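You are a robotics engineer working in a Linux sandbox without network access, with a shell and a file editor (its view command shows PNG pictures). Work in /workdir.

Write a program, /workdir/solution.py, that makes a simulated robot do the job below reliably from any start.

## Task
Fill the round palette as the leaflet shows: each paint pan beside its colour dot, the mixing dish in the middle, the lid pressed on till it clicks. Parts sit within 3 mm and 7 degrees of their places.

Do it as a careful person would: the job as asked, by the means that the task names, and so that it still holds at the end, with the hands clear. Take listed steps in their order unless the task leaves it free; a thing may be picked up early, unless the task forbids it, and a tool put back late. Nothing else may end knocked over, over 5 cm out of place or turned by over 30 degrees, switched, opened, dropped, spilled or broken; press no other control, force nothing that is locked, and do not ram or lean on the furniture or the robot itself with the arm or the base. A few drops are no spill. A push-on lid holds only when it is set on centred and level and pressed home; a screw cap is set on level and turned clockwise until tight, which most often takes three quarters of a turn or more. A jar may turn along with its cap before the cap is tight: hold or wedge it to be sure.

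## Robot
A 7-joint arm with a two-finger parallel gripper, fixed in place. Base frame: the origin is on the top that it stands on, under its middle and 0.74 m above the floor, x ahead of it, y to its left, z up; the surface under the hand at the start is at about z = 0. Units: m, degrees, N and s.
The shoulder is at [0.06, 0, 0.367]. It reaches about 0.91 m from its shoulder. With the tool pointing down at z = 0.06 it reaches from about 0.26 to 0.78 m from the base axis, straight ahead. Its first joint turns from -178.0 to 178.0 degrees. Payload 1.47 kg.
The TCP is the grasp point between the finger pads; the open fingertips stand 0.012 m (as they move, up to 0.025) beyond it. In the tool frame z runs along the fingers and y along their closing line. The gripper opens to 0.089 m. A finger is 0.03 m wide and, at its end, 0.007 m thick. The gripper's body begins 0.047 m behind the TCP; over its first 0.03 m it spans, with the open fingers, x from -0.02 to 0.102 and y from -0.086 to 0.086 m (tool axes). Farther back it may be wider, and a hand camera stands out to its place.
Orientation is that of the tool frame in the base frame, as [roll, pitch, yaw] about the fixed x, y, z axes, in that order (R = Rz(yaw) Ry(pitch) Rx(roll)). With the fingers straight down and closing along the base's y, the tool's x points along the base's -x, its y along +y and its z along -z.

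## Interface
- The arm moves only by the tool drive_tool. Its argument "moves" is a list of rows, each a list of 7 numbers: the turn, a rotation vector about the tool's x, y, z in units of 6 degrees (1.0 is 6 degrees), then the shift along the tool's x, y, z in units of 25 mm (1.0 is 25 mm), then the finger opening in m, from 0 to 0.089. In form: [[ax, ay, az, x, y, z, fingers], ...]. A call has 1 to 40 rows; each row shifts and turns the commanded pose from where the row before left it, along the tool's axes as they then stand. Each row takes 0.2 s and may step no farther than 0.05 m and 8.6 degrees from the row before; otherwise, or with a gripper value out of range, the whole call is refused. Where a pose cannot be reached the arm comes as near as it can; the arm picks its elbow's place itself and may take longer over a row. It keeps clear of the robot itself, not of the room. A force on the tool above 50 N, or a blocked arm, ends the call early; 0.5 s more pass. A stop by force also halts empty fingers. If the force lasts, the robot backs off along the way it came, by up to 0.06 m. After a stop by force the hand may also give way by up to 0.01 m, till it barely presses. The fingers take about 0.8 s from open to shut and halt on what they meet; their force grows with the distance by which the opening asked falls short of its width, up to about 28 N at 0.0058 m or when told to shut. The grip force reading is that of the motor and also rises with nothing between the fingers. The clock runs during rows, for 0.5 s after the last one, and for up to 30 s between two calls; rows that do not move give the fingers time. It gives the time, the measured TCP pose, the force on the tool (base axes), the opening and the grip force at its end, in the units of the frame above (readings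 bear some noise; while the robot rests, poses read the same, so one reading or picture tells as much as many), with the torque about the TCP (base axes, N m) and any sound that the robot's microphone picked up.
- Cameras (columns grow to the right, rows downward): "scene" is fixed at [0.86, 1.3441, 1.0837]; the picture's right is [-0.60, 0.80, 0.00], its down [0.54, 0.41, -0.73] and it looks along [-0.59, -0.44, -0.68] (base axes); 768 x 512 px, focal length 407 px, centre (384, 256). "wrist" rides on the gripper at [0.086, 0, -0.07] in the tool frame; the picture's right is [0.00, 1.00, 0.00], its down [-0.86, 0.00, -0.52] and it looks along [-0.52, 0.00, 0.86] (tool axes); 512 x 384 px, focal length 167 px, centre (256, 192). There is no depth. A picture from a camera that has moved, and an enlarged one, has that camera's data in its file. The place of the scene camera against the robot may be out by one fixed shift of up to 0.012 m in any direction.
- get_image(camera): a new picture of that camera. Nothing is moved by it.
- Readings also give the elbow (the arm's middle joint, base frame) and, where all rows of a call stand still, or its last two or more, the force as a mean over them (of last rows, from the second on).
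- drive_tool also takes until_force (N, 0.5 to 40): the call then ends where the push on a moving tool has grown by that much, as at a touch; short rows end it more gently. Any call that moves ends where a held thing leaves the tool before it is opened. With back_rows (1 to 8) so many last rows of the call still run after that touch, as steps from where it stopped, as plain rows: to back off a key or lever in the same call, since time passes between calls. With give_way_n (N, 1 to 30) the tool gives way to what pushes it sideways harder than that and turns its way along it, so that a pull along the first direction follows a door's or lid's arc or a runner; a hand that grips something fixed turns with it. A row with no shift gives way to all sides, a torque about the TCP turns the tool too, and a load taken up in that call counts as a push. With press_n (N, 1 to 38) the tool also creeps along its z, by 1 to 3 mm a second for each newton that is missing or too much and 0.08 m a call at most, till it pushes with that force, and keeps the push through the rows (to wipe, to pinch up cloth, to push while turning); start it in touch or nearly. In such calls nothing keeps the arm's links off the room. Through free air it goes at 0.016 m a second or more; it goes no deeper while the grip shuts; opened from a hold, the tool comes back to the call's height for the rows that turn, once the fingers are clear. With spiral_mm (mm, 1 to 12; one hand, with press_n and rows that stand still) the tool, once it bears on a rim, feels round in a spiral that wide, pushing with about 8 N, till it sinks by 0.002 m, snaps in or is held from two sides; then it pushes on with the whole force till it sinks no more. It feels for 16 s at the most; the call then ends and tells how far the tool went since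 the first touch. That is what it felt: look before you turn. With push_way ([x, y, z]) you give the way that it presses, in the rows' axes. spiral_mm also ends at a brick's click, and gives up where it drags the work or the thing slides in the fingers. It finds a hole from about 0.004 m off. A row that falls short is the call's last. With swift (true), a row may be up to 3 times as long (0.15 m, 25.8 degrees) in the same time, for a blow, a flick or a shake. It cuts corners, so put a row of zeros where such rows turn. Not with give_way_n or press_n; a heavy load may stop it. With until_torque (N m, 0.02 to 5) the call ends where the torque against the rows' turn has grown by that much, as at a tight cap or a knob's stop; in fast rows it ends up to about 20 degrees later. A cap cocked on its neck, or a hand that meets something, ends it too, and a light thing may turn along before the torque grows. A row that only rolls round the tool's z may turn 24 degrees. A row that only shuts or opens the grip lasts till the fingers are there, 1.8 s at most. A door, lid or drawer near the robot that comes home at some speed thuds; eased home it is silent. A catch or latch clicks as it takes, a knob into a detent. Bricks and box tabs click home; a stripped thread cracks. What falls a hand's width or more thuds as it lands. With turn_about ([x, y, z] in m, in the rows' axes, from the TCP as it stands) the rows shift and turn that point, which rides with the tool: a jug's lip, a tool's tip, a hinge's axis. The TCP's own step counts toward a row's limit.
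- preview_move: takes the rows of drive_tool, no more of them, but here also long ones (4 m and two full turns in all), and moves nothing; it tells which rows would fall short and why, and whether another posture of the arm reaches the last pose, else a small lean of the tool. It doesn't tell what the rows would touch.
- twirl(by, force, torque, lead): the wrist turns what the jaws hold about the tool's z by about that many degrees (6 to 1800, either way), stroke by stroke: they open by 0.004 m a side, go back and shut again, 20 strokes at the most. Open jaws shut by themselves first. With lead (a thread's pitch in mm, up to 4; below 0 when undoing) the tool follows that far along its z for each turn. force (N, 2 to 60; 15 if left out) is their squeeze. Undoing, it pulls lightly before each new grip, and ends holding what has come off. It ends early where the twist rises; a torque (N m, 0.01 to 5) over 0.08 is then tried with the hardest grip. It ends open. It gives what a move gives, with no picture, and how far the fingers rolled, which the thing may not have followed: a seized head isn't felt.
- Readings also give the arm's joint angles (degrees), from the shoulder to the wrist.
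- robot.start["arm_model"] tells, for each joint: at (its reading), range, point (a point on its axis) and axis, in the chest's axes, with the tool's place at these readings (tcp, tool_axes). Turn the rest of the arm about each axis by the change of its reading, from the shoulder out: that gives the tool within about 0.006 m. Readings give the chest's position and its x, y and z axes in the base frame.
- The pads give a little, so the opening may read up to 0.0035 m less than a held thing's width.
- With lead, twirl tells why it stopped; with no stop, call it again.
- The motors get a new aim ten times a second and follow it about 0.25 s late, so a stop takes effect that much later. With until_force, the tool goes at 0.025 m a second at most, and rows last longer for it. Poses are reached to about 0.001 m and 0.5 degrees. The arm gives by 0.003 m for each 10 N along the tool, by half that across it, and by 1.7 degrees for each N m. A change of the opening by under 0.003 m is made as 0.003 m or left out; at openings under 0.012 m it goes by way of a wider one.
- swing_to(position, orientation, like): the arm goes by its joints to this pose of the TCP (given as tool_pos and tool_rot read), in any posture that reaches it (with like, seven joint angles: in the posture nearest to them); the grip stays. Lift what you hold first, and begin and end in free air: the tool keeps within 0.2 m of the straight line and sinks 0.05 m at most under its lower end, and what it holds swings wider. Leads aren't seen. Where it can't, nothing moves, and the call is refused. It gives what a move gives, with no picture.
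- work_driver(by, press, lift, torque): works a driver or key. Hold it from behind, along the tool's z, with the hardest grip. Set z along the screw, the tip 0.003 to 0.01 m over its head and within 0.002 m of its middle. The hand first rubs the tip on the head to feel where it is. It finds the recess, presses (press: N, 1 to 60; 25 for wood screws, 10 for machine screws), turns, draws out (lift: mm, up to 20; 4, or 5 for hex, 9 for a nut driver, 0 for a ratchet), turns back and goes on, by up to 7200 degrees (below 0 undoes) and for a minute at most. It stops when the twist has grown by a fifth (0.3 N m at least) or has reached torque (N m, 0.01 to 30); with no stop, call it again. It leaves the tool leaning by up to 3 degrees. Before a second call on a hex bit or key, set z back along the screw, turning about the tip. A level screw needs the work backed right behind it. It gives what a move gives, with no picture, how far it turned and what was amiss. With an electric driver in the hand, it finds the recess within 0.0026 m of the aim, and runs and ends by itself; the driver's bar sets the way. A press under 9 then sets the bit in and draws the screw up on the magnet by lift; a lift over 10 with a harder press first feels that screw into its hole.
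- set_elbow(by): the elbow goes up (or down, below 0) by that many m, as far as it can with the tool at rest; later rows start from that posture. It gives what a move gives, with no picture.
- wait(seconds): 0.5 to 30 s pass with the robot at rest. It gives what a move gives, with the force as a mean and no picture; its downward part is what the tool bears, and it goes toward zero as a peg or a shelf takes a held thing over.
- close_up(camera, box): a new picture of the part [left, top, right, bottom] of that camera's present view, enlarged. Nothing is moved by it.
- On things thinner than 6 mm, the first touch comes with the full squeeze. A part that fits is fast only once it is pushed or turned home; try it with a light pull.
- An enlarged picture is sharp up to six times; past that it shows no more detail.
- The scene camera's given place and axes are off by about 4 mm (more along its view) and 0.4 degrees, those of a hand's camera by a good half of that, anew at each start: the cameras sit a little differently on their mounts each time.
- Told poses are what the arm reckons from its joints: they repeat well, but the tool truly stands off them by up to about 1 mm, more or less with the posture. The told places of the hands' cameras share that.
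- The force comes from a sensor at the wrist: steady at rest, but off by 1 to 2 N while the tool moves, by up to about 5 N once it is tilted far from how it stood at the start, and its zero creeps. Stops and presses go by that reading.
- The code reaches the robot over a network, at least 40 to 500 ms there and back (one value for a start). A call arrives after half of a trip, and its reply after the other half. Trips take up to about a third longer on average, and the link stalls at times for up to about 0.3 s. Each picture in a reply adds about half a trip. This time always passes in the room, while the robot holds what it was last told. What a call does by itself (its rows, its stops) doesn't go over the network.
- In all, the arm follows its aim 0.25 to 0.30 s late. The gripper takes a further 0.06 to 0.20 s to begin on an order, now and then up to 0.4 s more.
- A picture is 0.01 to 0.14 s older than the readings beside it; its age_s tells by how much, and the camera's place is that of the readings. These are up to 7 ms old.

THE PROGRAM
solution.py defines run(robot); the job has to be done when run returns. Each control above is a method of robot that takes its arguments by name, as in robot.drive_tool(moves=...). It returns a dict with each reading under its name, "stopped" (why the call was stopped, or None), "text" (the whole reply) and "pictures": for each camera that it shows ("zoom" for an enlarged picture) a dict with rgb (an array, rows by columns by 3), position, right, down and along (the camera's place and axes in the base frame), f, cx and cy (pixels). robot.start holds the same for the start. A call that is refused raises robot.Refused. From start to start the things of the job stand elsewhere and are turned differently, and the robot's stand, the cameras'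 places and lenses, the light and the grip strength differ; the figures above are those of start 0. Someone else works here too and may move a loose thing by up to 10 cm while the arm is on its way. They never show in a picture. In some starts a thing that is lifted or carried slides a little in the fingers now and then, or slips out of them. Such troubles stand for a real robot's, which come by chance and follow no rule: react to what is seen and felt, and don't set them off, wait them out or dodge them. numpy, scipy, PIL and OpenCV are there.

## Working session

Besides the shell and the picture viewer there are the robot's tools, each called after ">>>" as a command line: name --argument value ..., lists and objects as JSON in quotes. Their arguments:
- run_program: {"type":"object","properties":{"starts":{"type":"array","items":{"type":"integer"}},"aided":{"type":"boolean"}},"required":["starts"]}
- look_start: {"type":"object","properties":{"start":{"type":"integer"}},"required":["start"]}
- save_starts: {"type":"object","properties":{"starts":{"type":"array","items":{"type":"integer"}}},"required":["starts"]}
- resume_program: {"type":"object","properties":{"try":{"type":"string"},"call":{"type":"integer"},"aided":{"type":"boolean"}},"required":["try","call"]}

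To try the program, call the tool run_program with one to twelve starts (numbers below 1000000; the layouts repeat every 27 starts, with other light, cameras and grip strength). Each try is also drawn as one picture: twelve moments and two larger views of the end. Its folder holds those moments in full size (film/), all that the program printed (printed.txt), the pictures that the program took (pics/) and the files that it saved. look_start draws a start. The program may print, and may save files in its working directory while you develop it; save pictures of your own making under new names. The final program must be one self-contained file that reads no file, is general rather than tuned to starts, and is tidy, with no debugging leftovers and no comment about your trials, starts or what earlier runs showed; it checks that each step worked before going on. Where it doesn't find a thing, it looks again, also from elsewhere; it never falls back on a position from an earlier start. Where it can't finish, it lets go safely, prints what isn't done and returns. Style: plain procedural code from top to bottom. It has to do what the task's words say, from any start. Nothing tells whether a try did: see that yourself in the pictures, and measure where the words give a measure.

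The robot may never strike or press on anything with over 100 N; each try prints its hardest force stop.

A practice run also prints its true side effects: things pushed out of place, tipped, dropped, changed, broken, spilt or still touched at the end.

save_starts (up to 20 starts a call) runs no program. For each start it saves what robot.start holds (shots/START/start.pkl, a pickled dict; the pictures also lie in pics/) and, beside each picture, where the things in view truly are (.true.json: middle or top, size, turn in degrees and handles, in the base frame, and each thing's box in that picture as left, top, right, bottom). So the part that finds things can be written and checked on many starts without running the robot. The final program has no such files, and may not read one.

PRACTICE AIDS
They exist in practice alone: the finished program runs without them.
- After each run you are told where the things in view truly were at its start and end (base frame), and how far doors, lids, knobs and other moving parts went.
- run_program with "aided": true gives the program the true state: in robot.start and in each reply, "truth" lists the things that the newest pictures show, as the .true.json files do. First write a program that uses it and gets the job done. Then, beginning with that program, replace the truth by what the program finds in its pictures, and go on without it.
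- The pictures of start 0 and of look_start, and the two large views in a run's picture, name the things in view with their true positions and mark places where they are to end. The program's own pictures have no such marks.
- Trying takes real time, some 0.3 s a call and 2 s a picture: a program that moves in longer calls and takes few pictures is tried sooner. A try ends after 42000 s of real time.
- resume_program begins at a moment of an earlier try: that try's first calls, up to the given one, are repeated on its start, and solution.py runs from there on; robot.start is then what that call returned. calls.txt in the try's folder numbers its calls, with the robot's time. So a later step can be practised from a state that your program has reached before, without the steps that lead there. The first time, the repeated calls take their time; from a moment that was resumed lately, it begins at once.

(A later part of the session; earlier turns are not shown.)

```bash
cd /workdir && ls && wc -l src/* && cat mk.sh && cat src/a_head.py src/b_room.py
```

```text
__pycache__
an.py
base.py
bias.npy
dev.py
devwrap.py
ed.py
ex.py
kin0.py
lib.py
lst.py
lst2.py
m1.png
m2.png
m_hand.py
m_pal.py
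m_pan.py
mk.sh
mont.py
pics
runs
shots
show.py
solution.py
src
start0
t_bias.py
t_dbg.py
t_dim.py
t_grip.py
t_kin.py
t_mv.py
t_pal.py
t_parts.py
t_plan.py
tri.py
x11.pkl
  180 src/a_head.py
  214 src/b_room.py
  112 src/c_pics.py
  166 src/d_pal.py
  169 src/e_parts.py
  131 src/f_know.py
  187 src/f_plan.py
   61 src/g_setup.py
  146 src/h_move.py
  157 src/i_task.py
 1523 total
#!/bin/bash
# mk.sh final | dev | <probe file>
cd /workdir
if [ "$1" = final ]; then cat src/*.py > solution.py
elif [ "$1" = dev ]; then cat src/*.py devwrap.py > solution.py
else cat src/*.py $1 devwrap.py > solution.py; fi
python3 -m py_compile solution.py && wc -l solution.py
"""Fill the round palette: twelve paint pans, the mixing dish, then the lid.

Poses are 4x4 matrices in the base frame; lengths are in metres. A part's own frame
has its origin in the middle of its top and z up; a pan's y points to its wide end.
"""
from types import SimpleNamespace

import cv2
import numpy as np
from scipy.ndimage import gaussian_filter1d
from scipy.optimize import least_squares, linear_sum_assignment
from scipy.spatial.transform import Rotation

MM = 0.001
DEG = np.pi / 180
UP = np.array([0.0, 0.0, 1.0])

# The paints in the leaflet's order, which is clockwise round the palette (RGB against white).
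PAINTS = {
    "yellow": (0.98, 0.90, 0.10), "orange": (0.96, 0.43, 0.10), "red": (0.85, 0.12, 0.11),
    "pink": (0.98, 0.40, 0.73), "purple": (0.40, 0.16, 0.65), "blue": (0.11, 0.24, 0.76),
    "teal": (0.10, 0.65, 0.69), "green": (0.20, 0.62, 0.15), "gold": (0.72, 0.56, 0.14),
    "brown": (0.40, 0.18, 0.12), "grey": (0.57, 0.59, 0.64), "black": (0.10, 0.10, 0.11),
}

# The kit. The palette's frame lies in the plane of its dots, with x through the yellow dot.
DOT_RING, DOT_RADIUS, DOT_HEIGHT = 96 * MM, 7 * MM, 21 * MM
PALETTE_RADIUS, RING_RADIUS, PALETTE_FOOT, WALL_TOP = 106 * MM, 85 * MM, -12 * MM, 5 * MM
POCKET_RING = 59 * MM
BOARD_TOP = DOT_HEIGHT + PALETTE_FOOT
PAN_LENGTH, PAN_WIDTH, PAN_TAPER, PAN_RIM = 36.2 * MM, 27.5 * MM, 15 * DEG, 1.3 * MM
DISH_RADIUS = 27.4 * MM
KNOB_RADIUS, KNOB_HEIGHT, LID_RADIUS = 11.9 * MM, 18 * MM, 88.5 * MM
HEIGHT = {"pan": 17 * MM, "dish": 22 * MM, "lid": 48 * MM}
SEATED_TOP = {"pan": 16 * MM, "dish": 21 * MM, "lid": 47 * MM}
LEAFLET_WIDTH = 0.42

# The robot.
SHOULDER = np.array([0.06, 0.0, 0.367])
UPPER_ARM = np.array([0.0525, 0.0, 0.293])
FOREARM = np.array([-0.0775, 0.0, 0.3425])
WRIST_TO_TCP = np.array([-0.076, 0.0, 0.2468])
JOINT_RANGE = np.array([[-175, -116, -175, -3, -175, -95, -175], [175, 118, 175, 181, 175, 178, 175]]) * DEG
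MAST = np.array([-0.10, 0.17])
WIDE_OPEN = 0.088

arm = SimpleNamespace()
world = SimpleNamespace()


class Trouble(Exception):
    """A step did not work; the caller looks again and tries anew."""


# ---------------------------------------------------------------- geometry

def shift(x=0.0, y=0.0, z=0.0):
    x, y, z = np.broadcast_arrays(x, y, z)
    pose = np.tile(np.eye(4), x.shape + (1, 1))
    pose[..., :3, 3] = np.stack([x, y, z], -1)
    return pose


def turn(axis, angle):
    pose = np.tile(np.eye(4), np.shape(angle) + (1, 1))
    i, j = [(1, 2), (2, 0), (0, 1)]["xyz".index(axis)]
    pose[..., i, i] = pose[..., j, j] = np.cos(angle)
    pose[..., j, i] = np.sin(angle)
    pose[..., i, j] = -np.sin(angle)
    return pose


def nudge(six):
    """The pose made of a shift and a rotation vector."""
    pose = shift(*six[:3])
    pose[:3, :3] = Rotation.from_rotvec(six[3:]).as_matrix()
    return pose


def difference(a, b):
    """The shift and rotation vector that lead from pose a to pose b, in the axes of a."""
    step = np.linalg.inv(a) @ b
    return np.r_[step[:3, 3], Rotation.from_matrix(step[:3, :3]).as_rotvec()]


def downward(yaw, pitch=0.0):
    """Fingers down with the camera's side towards yaw; a positive pitch raises that side."""
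    return turn("z", yaw) @ turn("x", np.pi) @ turn("y", pitch)


def place(pose):
    return pose[..., :3, 3]


def heading(pose):
    return np.arctan2(pose[..., 1, 0], pose[..., 0, 0])


def tilt(pose):
    return np.arccos(np.clip(pose[..., 2, 2], -1, 1))


def level(pose):
    return shift(*place(pose)) @ turn("z", heading(pose))


def carry_over(pose, points):
    """Points given in a frame, expressed in the frame that the pose is given in."""
    return points @ np.swapaxes(pose[..., :3, :3], -1, -2) + pose[..., None, :3, 3]


def length(v):
    return np.linalg.norm(v, axis=-1)


def unit(v):
    return v / length(v)[..., None]


def wrap(angle):
    return (angle + np.pi) % (2 * np.pi) - np.pi


def combinations(*lists):
    return [grid.ravel() for grid in np.meshgrid(*lists, indexing="ij")]


def ring(count):
    angle = np.arange(count) * 2 * np.pi / count
    return np.stack([np.cos(angle), np.sin(angle), np.zeros(count)], 1)


# ---------------------------------------------------------------- kinematics

def forward(q):
    """The tool's pose, the elbow and the wrist for joint angles."""
    upper = shift(*SHOULDER) @ turn("z", q[..., 0]) @ turn("y", q[..., 1]) @ turn("z", q[..., 2])
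    elbow = upper @ shift(*UPPER_ARM) @ turn("y", q[..., 3])
    wrist = elbow @ shift(*FOREARM) @ turn("z", q[..., 4]) @ turn("y", q[..., 5])
    return wrist @ shift(*WRIST_TO_TCP) @ turn("z", q[..., 6] + np.pi), place(elbow), place(wrist)


def postures_with_roll(poses, roll):
    """Joint angles and their awkwardness for tool poses, with the last joint given."""
    wrist = poses @ turn("z", -roll - np.pi) @ shift(*-WRIST_TO_TCP)
    span = place(wrist) - SHOULDER
    a, b = length(UPPER_ARM), length(FOREARM)
    bend = (length(span) ** 2 - a * a - b * b) / (2 * a * b)
    straight = np.arctan2(UPPER_ARM[0], UPPER_ARM[2]) - np.arctan2(FOREARM[0], FOREARM[2])
    q4 = straight + np.arccos(np.clip(bend, -1, 1))
    from_elbow = turn("y", -q4)[..., :3, :3] @ UPPER_ARM + FOREARM
    from_wrist = np.einsum("...ij,...i->...j", wrist[..., :3, :3], span)
    sine = -from_wrist[..., 1] / from_elbow[..., 0]
    q5 = np.arcsin(np.clip(sine, -1, 1))
    q6 = wrap(np.arctan2(np.cos(q5) * from_elbow[..., 0], from_elbow[..., 2])
              - np.arctan2(from_wrist[..., 0], from_wrist[..., 2]))
    upper = wrist @ turn("y", -q6) @ turn("z", -q5) @ turn("y", -q4)
    side = np.where(upper[..., 2, 0] > 0, -1, 1)
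    q1 = np.arctan2(side * upper[..., 1, 2], side * upper[..., 0, 2])
    q3 = np.arctan2(side * upper[..., 2, 1], -side * upper[..., 2, 0])
    q = np.stack([q1, side * tilt(upper), q3, q4, q5, q6, roll + 0 * q1], -1)
    cramped = np.maximum(25 * DEG - np.minimum(q - JOINT_RANGE[0], JOINT_RANGE[1] - q), 0)
    stretched = np.maximum(55 * DEG - q4, 0)
    from_mast = length((SHOULDER + upper[..., :3, :3] @ UPPER_ARM)[..., :2] - MAST)
    cost = (8 * upper[..., 2, 1] ** 2 + 0.3 * q3 ** 2 + 0.3 * q5 ** 2
            + 12 * (cramped ** 2).sum(-1) + 12 * stretched ** 2)
    valid = ((q4 > 38 * DEG) & (bend > -1) & (np.abs(sine) < 1) & (from_mast > 0.17)
             & (cramped < 21 * DEG).all(-1) & (np.abs(q[..., 1]) < 100 * DEG))
    return q, np.where(valid, cost, np.inf)


def inverse(poses):
    """The easiest elbow-up joint angles for each pose, and how awkward they are (inf: none)."""
    each = np.arange(len(poses))
    roll = np.zeros(len(poses))
    for offsets in (np.linspace(-168, 168, 43), np.linspace(-6, 6, 9), np.linspace(-1, 1, 7)):
        q, cost = postures_with_roll(poses[:, None], roll[:, None] + offsets * DEG)
        best = cost.argmin(1)
        roll = q[each, best, 6]
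    return q[each, best], cost[each, best]


# ---------------------------------------------------------------- room for the hand

FINGER_HALF, FINGER_THICK = 15.5 * MM, 7 * MM
TALLEST = 0.28


def fingertip(opening):
    """How far the fingertips stand beyond the TCP."""
    return np.interp(opening, [0, 0.02, 0.036, 0.046, 0.056, 0.07, 0.089],
                     [0.0243, 0.0254, 0.0246, 0.0234, 0.0221, 0.019, 0.0122])


def balls(xs, ys, zs, radius):
    x, y, z = combinations(xs, ys, zs)
    return np.stack([x, y, z, radius + 0 * x], 1) * MM


def hand_shape(opening, fine=False):
    """The hand as balls (x, y, z, radius) in the tool's frame."""
    half, tip = opening / 2 / MM, fingertip(opening) / MM
    sides = np.array([-1.0, 1.0])
    across = np.linspace(-FINGER_HALF, FINGER_HALF, 11 if fine else 3) / MM
    along = tip - (np.arange(0, 21, 2.5) if fine else np.array([0, 20]))
    return np.vstack([
        balls(across, np.outer(sides, [half, half + FINGER_THICK / MM]).ravel(), along, 0),
        balls([-9, 9], sides * (half + 7), [tip - 17, tip - 30, -20], 7),
        balls([0], np.outer(sides, [half + 10, 45 + half / 2]).ravel(), [-36, -55, -75], 16),
        balls([-10, 16], [-39, -13, 13, 39], [-60, -85], 15),
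        balls([-18, 18], [-34, 0, 34], [-110, -138], 21),
        balls([-44], [-8, 8], [-94, -110], 15),
        balls([92], [0], [-83], 24),
        balls([65], [0], [-106], 16),
        balls([0], [0], [-170, -210, -250, -280], 48),
    ])


def part_shape(kind):
    """The foot and top of a part as balls in its own frame."""
    if kind == "pan":
        outline = pan_outline(0.0, 3)[0]
    else:
        outline = ring(16) * (DISH_RADIUS if kind == "dish" else LID_RADIUS)
    return np.c_[np.vstack([outline - UP * HEIGHT[kind], outline - UP * HEIGHT[kind] * 0.6]), np.zeros(2 * len(outline))]


def pan_outline(inset, per_side, corner=0.0):
    """Points on the top outline of a pan, and the outward directions there."""
    half = PAN_LENGTH / 2 - inset
    middle = PAN_WIDTH / 2 - inset / np.cos(PAN_TAPER)
    narrow, wide = middle - half * np.tan(PAN_TAPER), middle + half * np.tan(PAN_TAPER)
    corners = np.array([[-narrow, -half, 0], [narrow, -half, 0], [wide, half, 0], [-wide, half, 0]])
    points, outward = [], []
    for a, b in zip(corners, np.roll(corners, -1, 0)):
        way = unit(b - a)
        points.append(np.linspace(a + corner * way, b - corner * way, per_side))
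        outward.append(np.tile(np.cross(way, UP), (per_side, 1)))
    return np.vstack(points), np.vstack(outward)


def solid_gap(*excess):
    """Distance to a solid, from how far a point exceeds its bounds in directions square to each other."""
    excess = np.stack(excess)
    return np.sqrt((np.maximum(excess, 0) ** 2).sum(0)) + np.minimum(excess.max(0), 0)


def part_gap(part, points):
    x, y, z = carry_over(np.linalg.inv(part.pose), points).T
    height = np.abs(z + HEIGHT[part.kind] / 2) - HEIGHT[part.kind] / 2
    if part.kind == "pan":
        side = (np.abs(x) - PAN_WIDTH / 2) * np.cos(PAN_TAPER) - y * np.sin(PAN_TAPER)
        return solid_gap(np.maximum(side, np.abs(y) - PAN_LENGTH / 2), height)
    if part.kind == "dish":
        return solid_gap(np.hypot(x, y) - DISH_RADIUS, height)
    return np.minimum(solid_gap(np.hypot(x, y) - KNOB_RADIUS, height),
                      solid_gap(np.hypot(x, y) - LID_RADIUS, z + KNOB_HEIGHT))


def stand_gap(points):
    """Distance to the robot's own stand: plate, foot, column and mast."""
    x, y, z = np.moveaxis(points, -1, 0)
    return np.min([solid_gap(np.abs(x) - 0.138, np.abs(y - 0.045) - 0.175, np.abs(z - 0.085) - 0.015),
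                   solid_gap(np.hypot(x, y) - 0.13, z - 0.07),
                   solid_gap(np.hypot(x - SHOULDER[0], y) - 0.07, z - 0.45),
                   np.hypot(x - MAST[0], y - MAST[1]) - 0.05], 0)


def leaflet_gap(points):
    """Distance to the leaflet and to the wall behind it. Until it is measured, it may stand anywhere."""
    leaflet = world.leaflet
    if leaflet is None:
        return points[..., 2] - TALLEST
    x, y, z = np.moveaxis(carry_over(np.linalg.inv(leaflet.pose), points), -1, 0)
    face = z * np.cos(leaflet.slope) - y * np.sin(leaflet.slope)
    return np.minimum(solid_gap(np.abs(x) - leaflet.half_width, np.maximum(face, z - TALLEST)),
                      np.maximum(leaflet.depth - y, z - TALLEST - 0.1))


def room_gap(points, skip=()):
    """Distance from points to the nearest thing, but for the things named in skip."""
    flat = points.reshape(-1, 3)
    gap = np.minimum(stand_gap(flat) - 4 * MM, leaflet_gap(flat) - 6 * MM)
    low = np.flatnonzero(flat[:, 2] < 0.13)
    if world.palette is not None and "palette" not in skip:
        x, y, z = (flat[low] - place(world.palette)).T
        gap[low] = np.minimum(gap[low], solid_gap(np.hypot(x, y) - PALETTE_RADIUS, z - WALL_TOP))
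    for part in world.parts.values():
        if part.name not in skip and part.pose is not None:
            near = low[length(flat[low] - place(part.pose)) < (0.18 if part.kind == "lid" else 0.09)]
            gap[near] = np.minimum(gap[near], part_gap(part, flat[near]))
    return gap.reshape(points.shape[:-1])


def clearance(poses, shape, skip=(), floor=0.0):
    """The least room round a shape at each pose. Only fingertips and parts may go lower than the board's top."""
    points = carry_over(poses, shape[:, :3])
    above = points[..., 2] - np.maximum(floor, BOARD_TOP * (shape[:, 3] > 0))
    return (np.minimum(room_gap(points, skip), above) - shape[:, 3]).min(-1)


def arm_clearance(q):
    """The least room round the hand and forearm, given that a loose thing may stand anywhere."""
    tool, elbow, wrist = forward(q)
    forearm = np.stack([wrist, (2 * wrist + elbow) / 3], -2)
    return np.minimum(clearance(tool, hand_shape(arm.opening), floor=BOARD_TOP + HEIGHT["lid"]),
                      (room_gap(forearm) - 0.05).min(-1))


# ---------------------------------------------------------------- motion

def note(reply):
    arm.reply = reply
    arm.pose = shift(*reply["tool_pos"])
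    arm.pose[:3, :3] = Rotation.from_euler("xyz", reply["tool_rot"], degrees=True).as_matrix()
    arm.q = np.array(reply["joint angles"]) * DEG
    arm.sounds += str(reply.get("heard", ""))


def between(a, b, count):
    """Evenly spaced poses from just after a to b."""
    share = np.arange(1, count + 1)[:, None] / count
    poses = shift(*(place(a) + share * (place(b) - place(a))).T)
    poses[:, :3, :3] = a[:3, :3] @ Rotation.from_rotvec(share * difference(a, b)[3:]).as_matrix()
    return poses


def rows_through(poses, step, sweep=8 * DEG):
    rows, here = [], arm.aim
    for goal in poses:
        move = difference(here, goal)
        count = int(np.ceil(max(length(move[:3]) / step, length(move[3:]) / sweep, 1e-6)))
        for pose in between(here, goal, count):
            move = difference(here, pose)
            rows.append([*(move[3:] / (6 * DEG)).tolist(), *(move[:3] / 0.025).tolist(), float(arm.opening)])
            here = pose
    return rows


def in_reach(*poses):
    return "would fall short" not in arm.robot.preview_move(moves=rows_through(poses, 1.0, np.pi))


def drive(*poses, step=0.03, **options):
    """Move the tool through poses in straight lines. Tells whether it came to the end unhindered."""
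    rows = rows_through(poses, step)
    for first in range(0, len(rows), 40):
        note(arm.robot.drive_tool(moves=rows[first:first + 40], **options))
        if arm.reply["stopped"]:
            break
    arrived = not arm.reply["stopped"] and length(place(arm.pose) - place(poses[-1])) < 4 * MM
    arm.aim = poses[-1] if arrived else arm.pose
    return arrived


def set_fingers(opening):
    arm.opening = opening
    drive(arm.aim)
    return arm.reply["opening"]


def swing(pose):
    """Take the empty hand to a pose by its joints, over the top where the direct way is not clear."""
    goal, cost = inverse(pose[None])
    if not np.isfinite(cost[0]):
        raise Trouble("the pose is out of reach")
    goal = goal[0]

    def aloft(q, shoulder, elbow):
        bearing = np.arctan2(*(place(forward(q)[0]) - SHOULDER)[1::-1])
        return np.array([bearing, shoulder * DEG, 0, elbow * DEG, 0, (180 - shoulder - elbow) * DEG, q[6]])

    routes = [[]]
    for height in ((5, 125), (0, 108)):
        routes += [[aloft((arm.q + goal) / 2, *height)], [aloft(arm.q, *height), aloft(goal, *height)]]
    needed = min(0.02, *arm_clearance(np.array([arm.q, goal]))) - 3 * MM
    for route in routes:
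        legs = list(zip([arm.q] + route, route + [goal]))
        if all(arm_clearance(np.linspace(a, b, 40)).min() >= needed for a, b in legs):
            break
    else:
        raise Trouble("there is no clear way for the hand")
    for a, b in legs:
        count = int(np.abs(b - a)[:6].max() / (50 * DEG)) + 1
        for q in np.linspace(a, b, count + 1)[1:]:
            aim = forward(q)[0]
            try:
                note(arm.robot.swing_to(position=place(aim).tolist(), like=(q / DEG).tolist(),
                                        orientation=Rotation.from_matrix(aim[:3, :3]).as_euler("xyz", True).tolist()))
            except arm.robot.Refused as refusal:
                raise Trouble(f"the arm refuses the swing: {refusal}")
            arm.aim = arm.pose if arm.reply["stopped"] else aim
            if arm.reply["stopped"]:
                raise Trouble(f"the swing was stopped: {arm.reply['stopped']}")
```

```bash
cd /workdir && cat src/c_pics.py src/d_pal.py
```

```text
# ---------------------------------------------------------------- pictures

def read_picture(raw):
    axes = np.array([raw["right"], raw["down"], raw["along"]]).T
    told = shift(*raw["position"])
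    told[:3, :3] = Rotation.from_matrix(axes).as_matrix()
    return SimpleNamespace(rgb=raw["rgb"], told=told, f=raw["f"], tool=arm.pose, opening=arm.reply["opening"],
                           centre=np.array([raw["cx"], raw["cy"]]) - 0.5, size=np.array(raw["rgb"].shape[1::-1]))


def camera(picture):
    return picture.told @ arm.camera_error


def project(picture, points, eye=None):
    eye = camera(picture) if eye is None else eye
    local = (points - place(eye)) @ eye[:3, :3]
    return picture.centre + picture.f * local[..., :2] / np.maximum(local[..., 2:], 1e-3)


def rays(picture, pixels):
    flat = (pixels - picture.centre) / picture.f
    return unit(np.concatenate([flat, np.ones(flat.shape[:-1] + (1,))], -1)) @ camera(picture)[:3, :3].T


def on_plane(picture, pixels, pose):
    """Where the rays through pixels meet the x-y plane of a pose."""
    eye, ray = place(camera(picture)), rays(picture, pixels)
    return eye + ray * (((place(pose) - eye) @ pose[:3, 2]) / (ray @ pose[:3, 2]))[..., None]


def colours_at(picture, points):
    """The picture's colours at a two-dimensional array of points."""
    pixels = project(picture, points).astype(np.float32)
    return cv2.remap(picture.rgb.astype(np.float32), pixels, None, cv2.INTER_LINEAR, borderMode=cv2.BORDER_REPLICATE)


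def ground_grid(middle, half, step, height):
    offsets = np.arange(-half, half + step / 2, step)
    return np.stack(np.broadcast_arrays(middle[0] + offsets[None], middle[1] + offsets[:, None], height), -1)


def in_frame(picture, points, border=2):
    """Whether points lie in the picture and are not hidden by the hand."""
    pixels = project(picture, points)
    inside = ((pixels >= border) & (pixels < picture.size - 1 - border)).all(-1)
    half, tip = picture.opening / 2, fingertip(picture.opening)
    hand = np.zeros(picture.size[::-1], np.uint8)
    solids = [([-0.022, 0.028], [-0.051, 0.051], [-0.048, -0.06])]
    for side in (-1, 1):
        solids += [([-FINGER_HALF, FINGER_HALF], [side * half, side * (half + 0.009)], [-0.02, tip]),
                   ([-0.012, 0.012], [side * half, side * (half + 0.05)], [-0.06, -0.02]),
                   ([-0.01, 0.01], [side * half, side * (half + 0.015)], [-0.02, tip - 0.01])]
    for solid in solids:
        corners = project(picture, carry_over(picture.tool, np.stack(combinations(*solid), 1)))
        cv2.fillConvexPoly(hand, cv2.convexHull(np.clip(corners, -3e4, 3e4).astype(np.int32)), 1)
    u, v = np.moveaxis(np.clip(pixels, 0, picture.size - 1).astype(int), -1, 0)
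    return inside & (hand[v, u] == 0)


def in_sight(eyes, points):
    """Whether the robot's stand and the leaflet leave the lines from eyes to points free."""
    share = np.linspace(0.03, 0.8, 24)[:, None]
    line = points[..., None, :] + share * (eyes - points)[..., None, :]
    gap = stand_gap(line) if world.leaflet is None else np.minimum(stand_gap(line), leaflet_gap(line))
    return gap.min(-1) > 0


def snap(points=None):
    """A picture from the hand's camera, enlarged to the points if there are any."""
    if points is None:
        return read_picture(arm.robot.get_image(camera="wrist")["pictures"]["wrist"])
    size = arm.lens.size
    pixels = np.clip(project(arm.lens, points.reshape(-1, 3), arm.pose @ arm.mount), 0, size)
    low, high = pixels.min(0), pixels.max(0)
    half = size / 2 * np.clip(((high - low) / size).max(), 1 / 6, 1)
    middle = np.clip((low + high) / 2, half, size - half)
    box = np.clip(np.r_[middle - half, middle + half], 0, np.r_[size, size])
    return read_picture(arm.robot.close_up(camera="wrist", box=box.tolist())["pictures"]["zoom"])


def snap_around(point, radius):
    return snap(point + ring(12) * radius)


def look_at(target, distance, radius, unlike=(), slant=0.0):
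    """Bring the camera to see the target, at about that slant and otherwise than the unlike pictures do."""
    yaw, pitch, lean, far = combinations(np.arange(0, 360, 20) * DEG, np.array([0, 15, 30, 45, 60]) * DEG,
                                         np.array([0, 15, 30]) * DEG, [distance, distance * 1.3, distance * 1.7])
    poses = downward(yaw, pitch)
    back = (poses @ turn("y", -lean))[:, :3, 2] * -1
    eyes = target + back * far[:, None]
    poses[:, :3, 3] = eyes - poses[:, :3, :3] @ place(arm.mount)
    q, cost = inverse(poses)
    cost = (cost + 6 * (np.arccos(back[:, 2]) - slant) ** 2 + 3 * (far / distance - 1) + 0.3 * length(q - arm.q)
            + 4 * np.maximum(lean + np.arctan(0.7 * radius / far) - 42 * DEG, 0))
    for picture in unlike:
        apart = np.arccos(np.clip(back @ unit(place(picture.told) - target), -1, 1))
        cost += 10 * np.maximum(25 * DEG - apart, 0)
        cost += 1.5 * np.maximum(70 * DEG - np.abs(wrap(yaw - heading(picture.tool))), 0)
    cost += 8 * (~in_sight(eyes[:, None], target + ring(6) * 0.025)).mean(1)
    cost[arm_clearance(q) < 0.012] = np.inf
    for best in np.argsort(cost)[:8]:
        if np.isfinite(cost[best]):
            try:
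                swing(poses[best])
            except Trouble:
                continue
            return snap_around(target, radius)
    raise Trouble("the camera cannot get a view")


# ---------------------------------------------------------------- the palette and the leaflet

DOTS = ring(12) * [1, -1, 1] * DOT_RING
POCKETS = turn("z", -np.arange(12) * 30 * DEG) @ shift(POCKET_RING) @ turn("z", -90 * DEG)


def colour_distance(a, b):
    """Between colours given against white; hue counts for more than brightness."""
    def features(colour):
        colour = np.asarray(colour) + 0.08
        mean = colour.mean(-1, keepdims=True)
        return np.concatenate([colour / mean, 0.7 * np.log(mean)], -1)
    return length(features(a) - features(b))


def dot_colours(picture, palette):
    dots = carry_over(palette, DOTS)
    paint = np.median(colours_at(picture, dots[:, None] + ring(8) * 0.4 * DOT_RADIUS), 1)
    blank = colours_at(picture, carry_over(palette @ turn("z", np.array([-10, -8, 8, 10]) * DEG), DOTS))
    return paint / (np.median(blank, 0) + 1)


def spot_palette(picture):
    """The palette's rough pose from its ring of coloured dots, or None."""
    step = 2 * MM
    grid = ground_grid(place(picture.told), 0.7, step, DOT_HEIGHT)
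    darkest = np.log(colours_at(picture, grid).min(2) + 20)
    around = cv2.morphologyEx(darkest, cv2.MORPH_CLOSE, cv2.getStructuringElement(cv2.MORPH_ELLIPSE, (11, 11)))
    dotted = np.minimum(around - darkest, 0.5) * in_frame(picture, grid)
    dotted = cv2.GaussianBlur(dotted.astype(np.float32), (0, 0), 1.5)
    angles = np.arange(0, 30, 2) * DEG
    margin = int(DOT_RING / step) + 1
    side = len(grid) - 2 * margin
    scores = np.zeros((len(angles), side, side), np.float32)
    for score, angle in zip(scores, angles):
        for offset, weight in ((0, 1), (15 * DEG, -1)):
            for u, v, _ in np.rint(carry_over(turn("z", angle + offset), DOTS) / step).astype(int) + margin:
                score += weight * dotted[v:v + side, u:u + side]
    k, v, u = np.unravel_index(scores.argmax(), scores.shape)
    if scores.max() < 1.5:
        return None
    rough = shift(*grid[v + margin, u + margin]) @ turn("z", angles[k])
    colours, seen = dot_colours(picture, rough), in_frame(picture, carry_over(rough, DOTS))
    misfit = [np.minimum(colour_distance(np.roll(colours, -k, 0), list(PAINTS.values())), 1)[np.roll(seen, -k)].mean()
              for k in range(12)]
    if min(misfit) > 0.6:
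        return None
    return rough @ turn("z", -np.argmin(misfit) * 30 * DEG)


def find_dots(picture, palette, reach=8 * MM):
    """The numbers of the dots that show whole near their expected places, and their middles in pixels."""
    step = 0.4 * MM
    numbers, pixels = [], []
    dots = carry_over(palette, DOTS)
    whole = in_frame(picture, dots[:, None] + ring(8) * DOT_RADIUS * 1.1).all(1)
    offsets = ground_grid([0, 0], DOT_RADIUS + 3 * MM, step, 0.0)
    disc = (length(offsets) < DOT_RADIUS) * 2.0 - (length(offsets) < DOT_RADIUS + 3 * MM)
    for number in np.flatnonzero(whole):
        grid = ground_grid(dots[number], DOT_RADIUS + 3 * MM + reach, step, dots[number, 2])
        darkest = np.log(colours_at(picture, grid).min(2) + 20)
        match = cv2.matchTemplate(darkest, -disc.astype(np.float32), cv2.TM_CCOEFF_NORMED)
        v, u = np.unravel_index(match.argmax(), match.shape)
        middle = grid[v + len(disc) // 2, u + len(disc) // 2]
        if match.max() < 0.5:
            continue
        outward = ring(24)
        edge = middle + outward * DOT_RADIUS
        sight = place(picture.told) - edge
        free = length((edge + sight * WALL_TOP / sight[:, 2:] - place(palette))[:, :2]) > RING_RADIUS + MM
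        if free.sum() < 16:
            continue
        offset, strength = edges_along(picture, edge[free], outward[free], 1.5 * MM)
        circle = least_squares(lambda x: outward[free, :2] @ x[:2] + x[2] - offset / MM, np.zeros(3),
                               loss="cauchy", f_scale=0.15)
        if (np.abs(circle.fun) < 0.35).mean() > 0.75 and abs(circle.x[2]) < 0.7 and np.median(strength) > 0.06:
            numbers.append(number)
            pixels.append(project(picture, middle + np.r_[circle.x[:2], 0] * MM))
    return np.array(numbers, int), np.array(pixels).reshape(-1, 2)


def edges_along(picture, points, ways, reach, first=False):
    """How far along each way the picture brightens most steeply (or first does so clearly), and by what share."""
    step = 0.15 * MM
    pixel = length(points.mean(0) - place(picture.told)) / picture.f
    blur = max(0.25 * MM, 0.7 * pixel)
    spare = int(3 * blur / step)
    offsets = np.arange(-int(reach / step) - spare, int(reach / step) + spare + 1) * step
    darkest = colours_at(picture, points[:, None] + offsets[:, None] * ways[:, None]).min(2)
    slope = gaussian_filter1d(darkest, blur / step, axis=1, order=1)[:, spare:-spare] * 2.5 * blur / step
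    each, best = np.arange(len(points)), np.clip(slope.argmax(1), 1, slope.shape[1] - 2)
    if first:
        share = (slope / (darkest[:, spare:-spare] + 20))[:, 1:-1]
        clear = ((slope[:, 1:-1] > slope[:, :-2]) & (slope[:, 1:-1] >= slope[:, 2:])
                 & (share > np.clip(0.4 * share.max(1, keepdims=True), 0.1, 0.22)))
        best = np.where(clear.any(1), clear.argmax(1) + 1, best)
    before, peak, after = (slope[each, best + k] for k in (-1, 0, 1))
    fine = np.clip((before - after) / (2 * np.minimum(before - 2 * peak + after, -1e-6)), -1, 1)
    return offsets[best + spare] + fine * step, peak / (darkest[each, best + spare] + 20)


def fit_palette(sightings, palette, calibrate=False):
    """The palette's pose that fits the dots in (picture, numbers, pixels); also the camera's true seat if asked."""
    if calibrate:
        palette = shift(z=DOT_HEIGHT - place(palette)[2]) @ palette

    def misfit(x):
        pose = palette @ nudge([x[0], x[1], x[3] if calibrate else 0, 0, 0, x[2]])
        error = nudge(x[4:]) if calibrate else arm.camera_error
        parts = [(project(picture, carry_over(pose, DOTS[numbers]), picture.told @ error) - pixels).ravel()
                 * length(place(picture.told) - place(pose)) / picture.f / MM for picture, numbers, pixels in sightings]
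        return np.concatenate(parts + [x[3:4] / (2 * MM), x[4:7] / (5 * MM), x[7:] / (0.6 * DEG)])

    fit = least_squares(misfit, np.zeros(10 if calibrate else 3), x_scale=MM, loss="soft_l1", f_scale=0.3)
    if calibrate:
        arm.camera_error = nudge(fit.x[4:])
    x = fit.x
    return palette @ nudge([x[0], x[1], x[3] if calibrate else 0, 0, 0, x[2]]), np.percentile(np.abs(fit.fun), 80) * MM


def measure_leaflet(pictures):
    """The leaflet's sloping face from print that shows in two pictures, or None."""
    sift = cv2.SIFT_create(contrastThreshold=0.02)
    found = [sift.detectAndCompute(cv2.cvtColor(picture.rgb, cv2.COLOR_RGB2GRAY), None) for picture in pictures]
    if min(len(keys) for keys, _ in found) < 20:
        return None
    pairs = [best for best, second in cv2.BFMatcher().knnMatch(found[0][1], found[1][1], k=2)
             if best.distance < 0.85 * second.distance]
    pixels = [np.array([found[0][0][pair.queryIdx].pt for pair in pairs]).reshape(-1, 2),
              np.array([found[1][0][pair.trainIdx].pt for pair in pairs]).reshape(-1, 2)]
    a, b = (rays(picture, spots) for picture, spots in zip(pictures, pixels))
    base, normal = place(camera(pictures[1])) - place(camera(pictures[0])), np.cross(a, b)
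    points = place(camera(pictures[0])) + a * ((np.cross(base, b) * normal).sum(1) / length(normal) ** 2)[:, None]
    points = points[(length(project(pictures[1], points) - pixels[1]) < 1.5) & (stand_gap(points) > 0.05)
                    & (np.abs(points[:, 2] - 0.15) < 0.13) & (length(points - place(world.palette)) < 0.6)]
    if len(points) < 25:
        return None
    trios = points[np.random.default_rng(0).integers(len(points), size=(500, 3))]
    normals = unit(np.cross(trios[:, 1] - trios[:, 0], trios[:, 2] - trios[:, 0]) + 1e-12)
    close = np.abs(((points[:, None] - trios[:, 0]) * normals).sum(2)) < 5 * MM
    points = points[close[:, (close.sum(0) * (np.abs(normals[:, 2]) < 0.9)).argmax()]]
    if len(points) < 25:
        return None
    normal = np.linalg.svd(points - points.mean(0), full_matrices=False)[2][2]
    normal *= np.sign(normal[2])
    slope = np.arccos(normal[2])
    pose = shift(*points.mean(0)[:2], 0) @ turn("z", np.arctan2(normal[0], -normal[1]))
    left, right = np.percentile(carry_over(np.linalg.inv(pose), points)[:, 0], [0.5, 99.5])
    pose = pose @ shift((left + right) / 2, -points[:, 2].mean() / np.tan(slope))
    spare = max(LEAFLET_WIDTH - (right - left), 0.01) / 2
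    leaflet = SimpleNamespace(pose=pose, slope=slope, half_width=LEAFLET_WIDTH / 2 + spare, depth=TALLEST / np.tan(slope))

    # The sheet is wider than its print; its ends show as steps in brightness.
    offsets = np.arange(-spare - 0.01, spare + 0.01, MM)
    steps = np.zeros(len(offsets))
    for picture, side in zip(pictures * 2, (-1, -1, 1, 1)):
        across, height = np.meshgrid(offsets + side * LEAFLET_WIDTH / 2, np.linspace(0.01, 0.12, 23))
        edge = carry_over(pose, np.stack([across, height / np.tan(slope), height], -1))
        inner, outer = (colours_at(picture, edge + side * gap * pose[:3, 0]).min(2) + 20 for gap in (-5 * MM, 5 * MM))
        steps += np.median(np.clip(np.log(inner / outer), 0, 0.7) * in_frame(picture, edge), 0)
    if steps.max() > 0.8:
        leaflet.pose = pose @ shift(offsets[steps > 0.8 * steps.max()].mean())
        leaflet.half_width = LEAFLET_WIDTH / 2 + 4 * MM
    return leaflet
```

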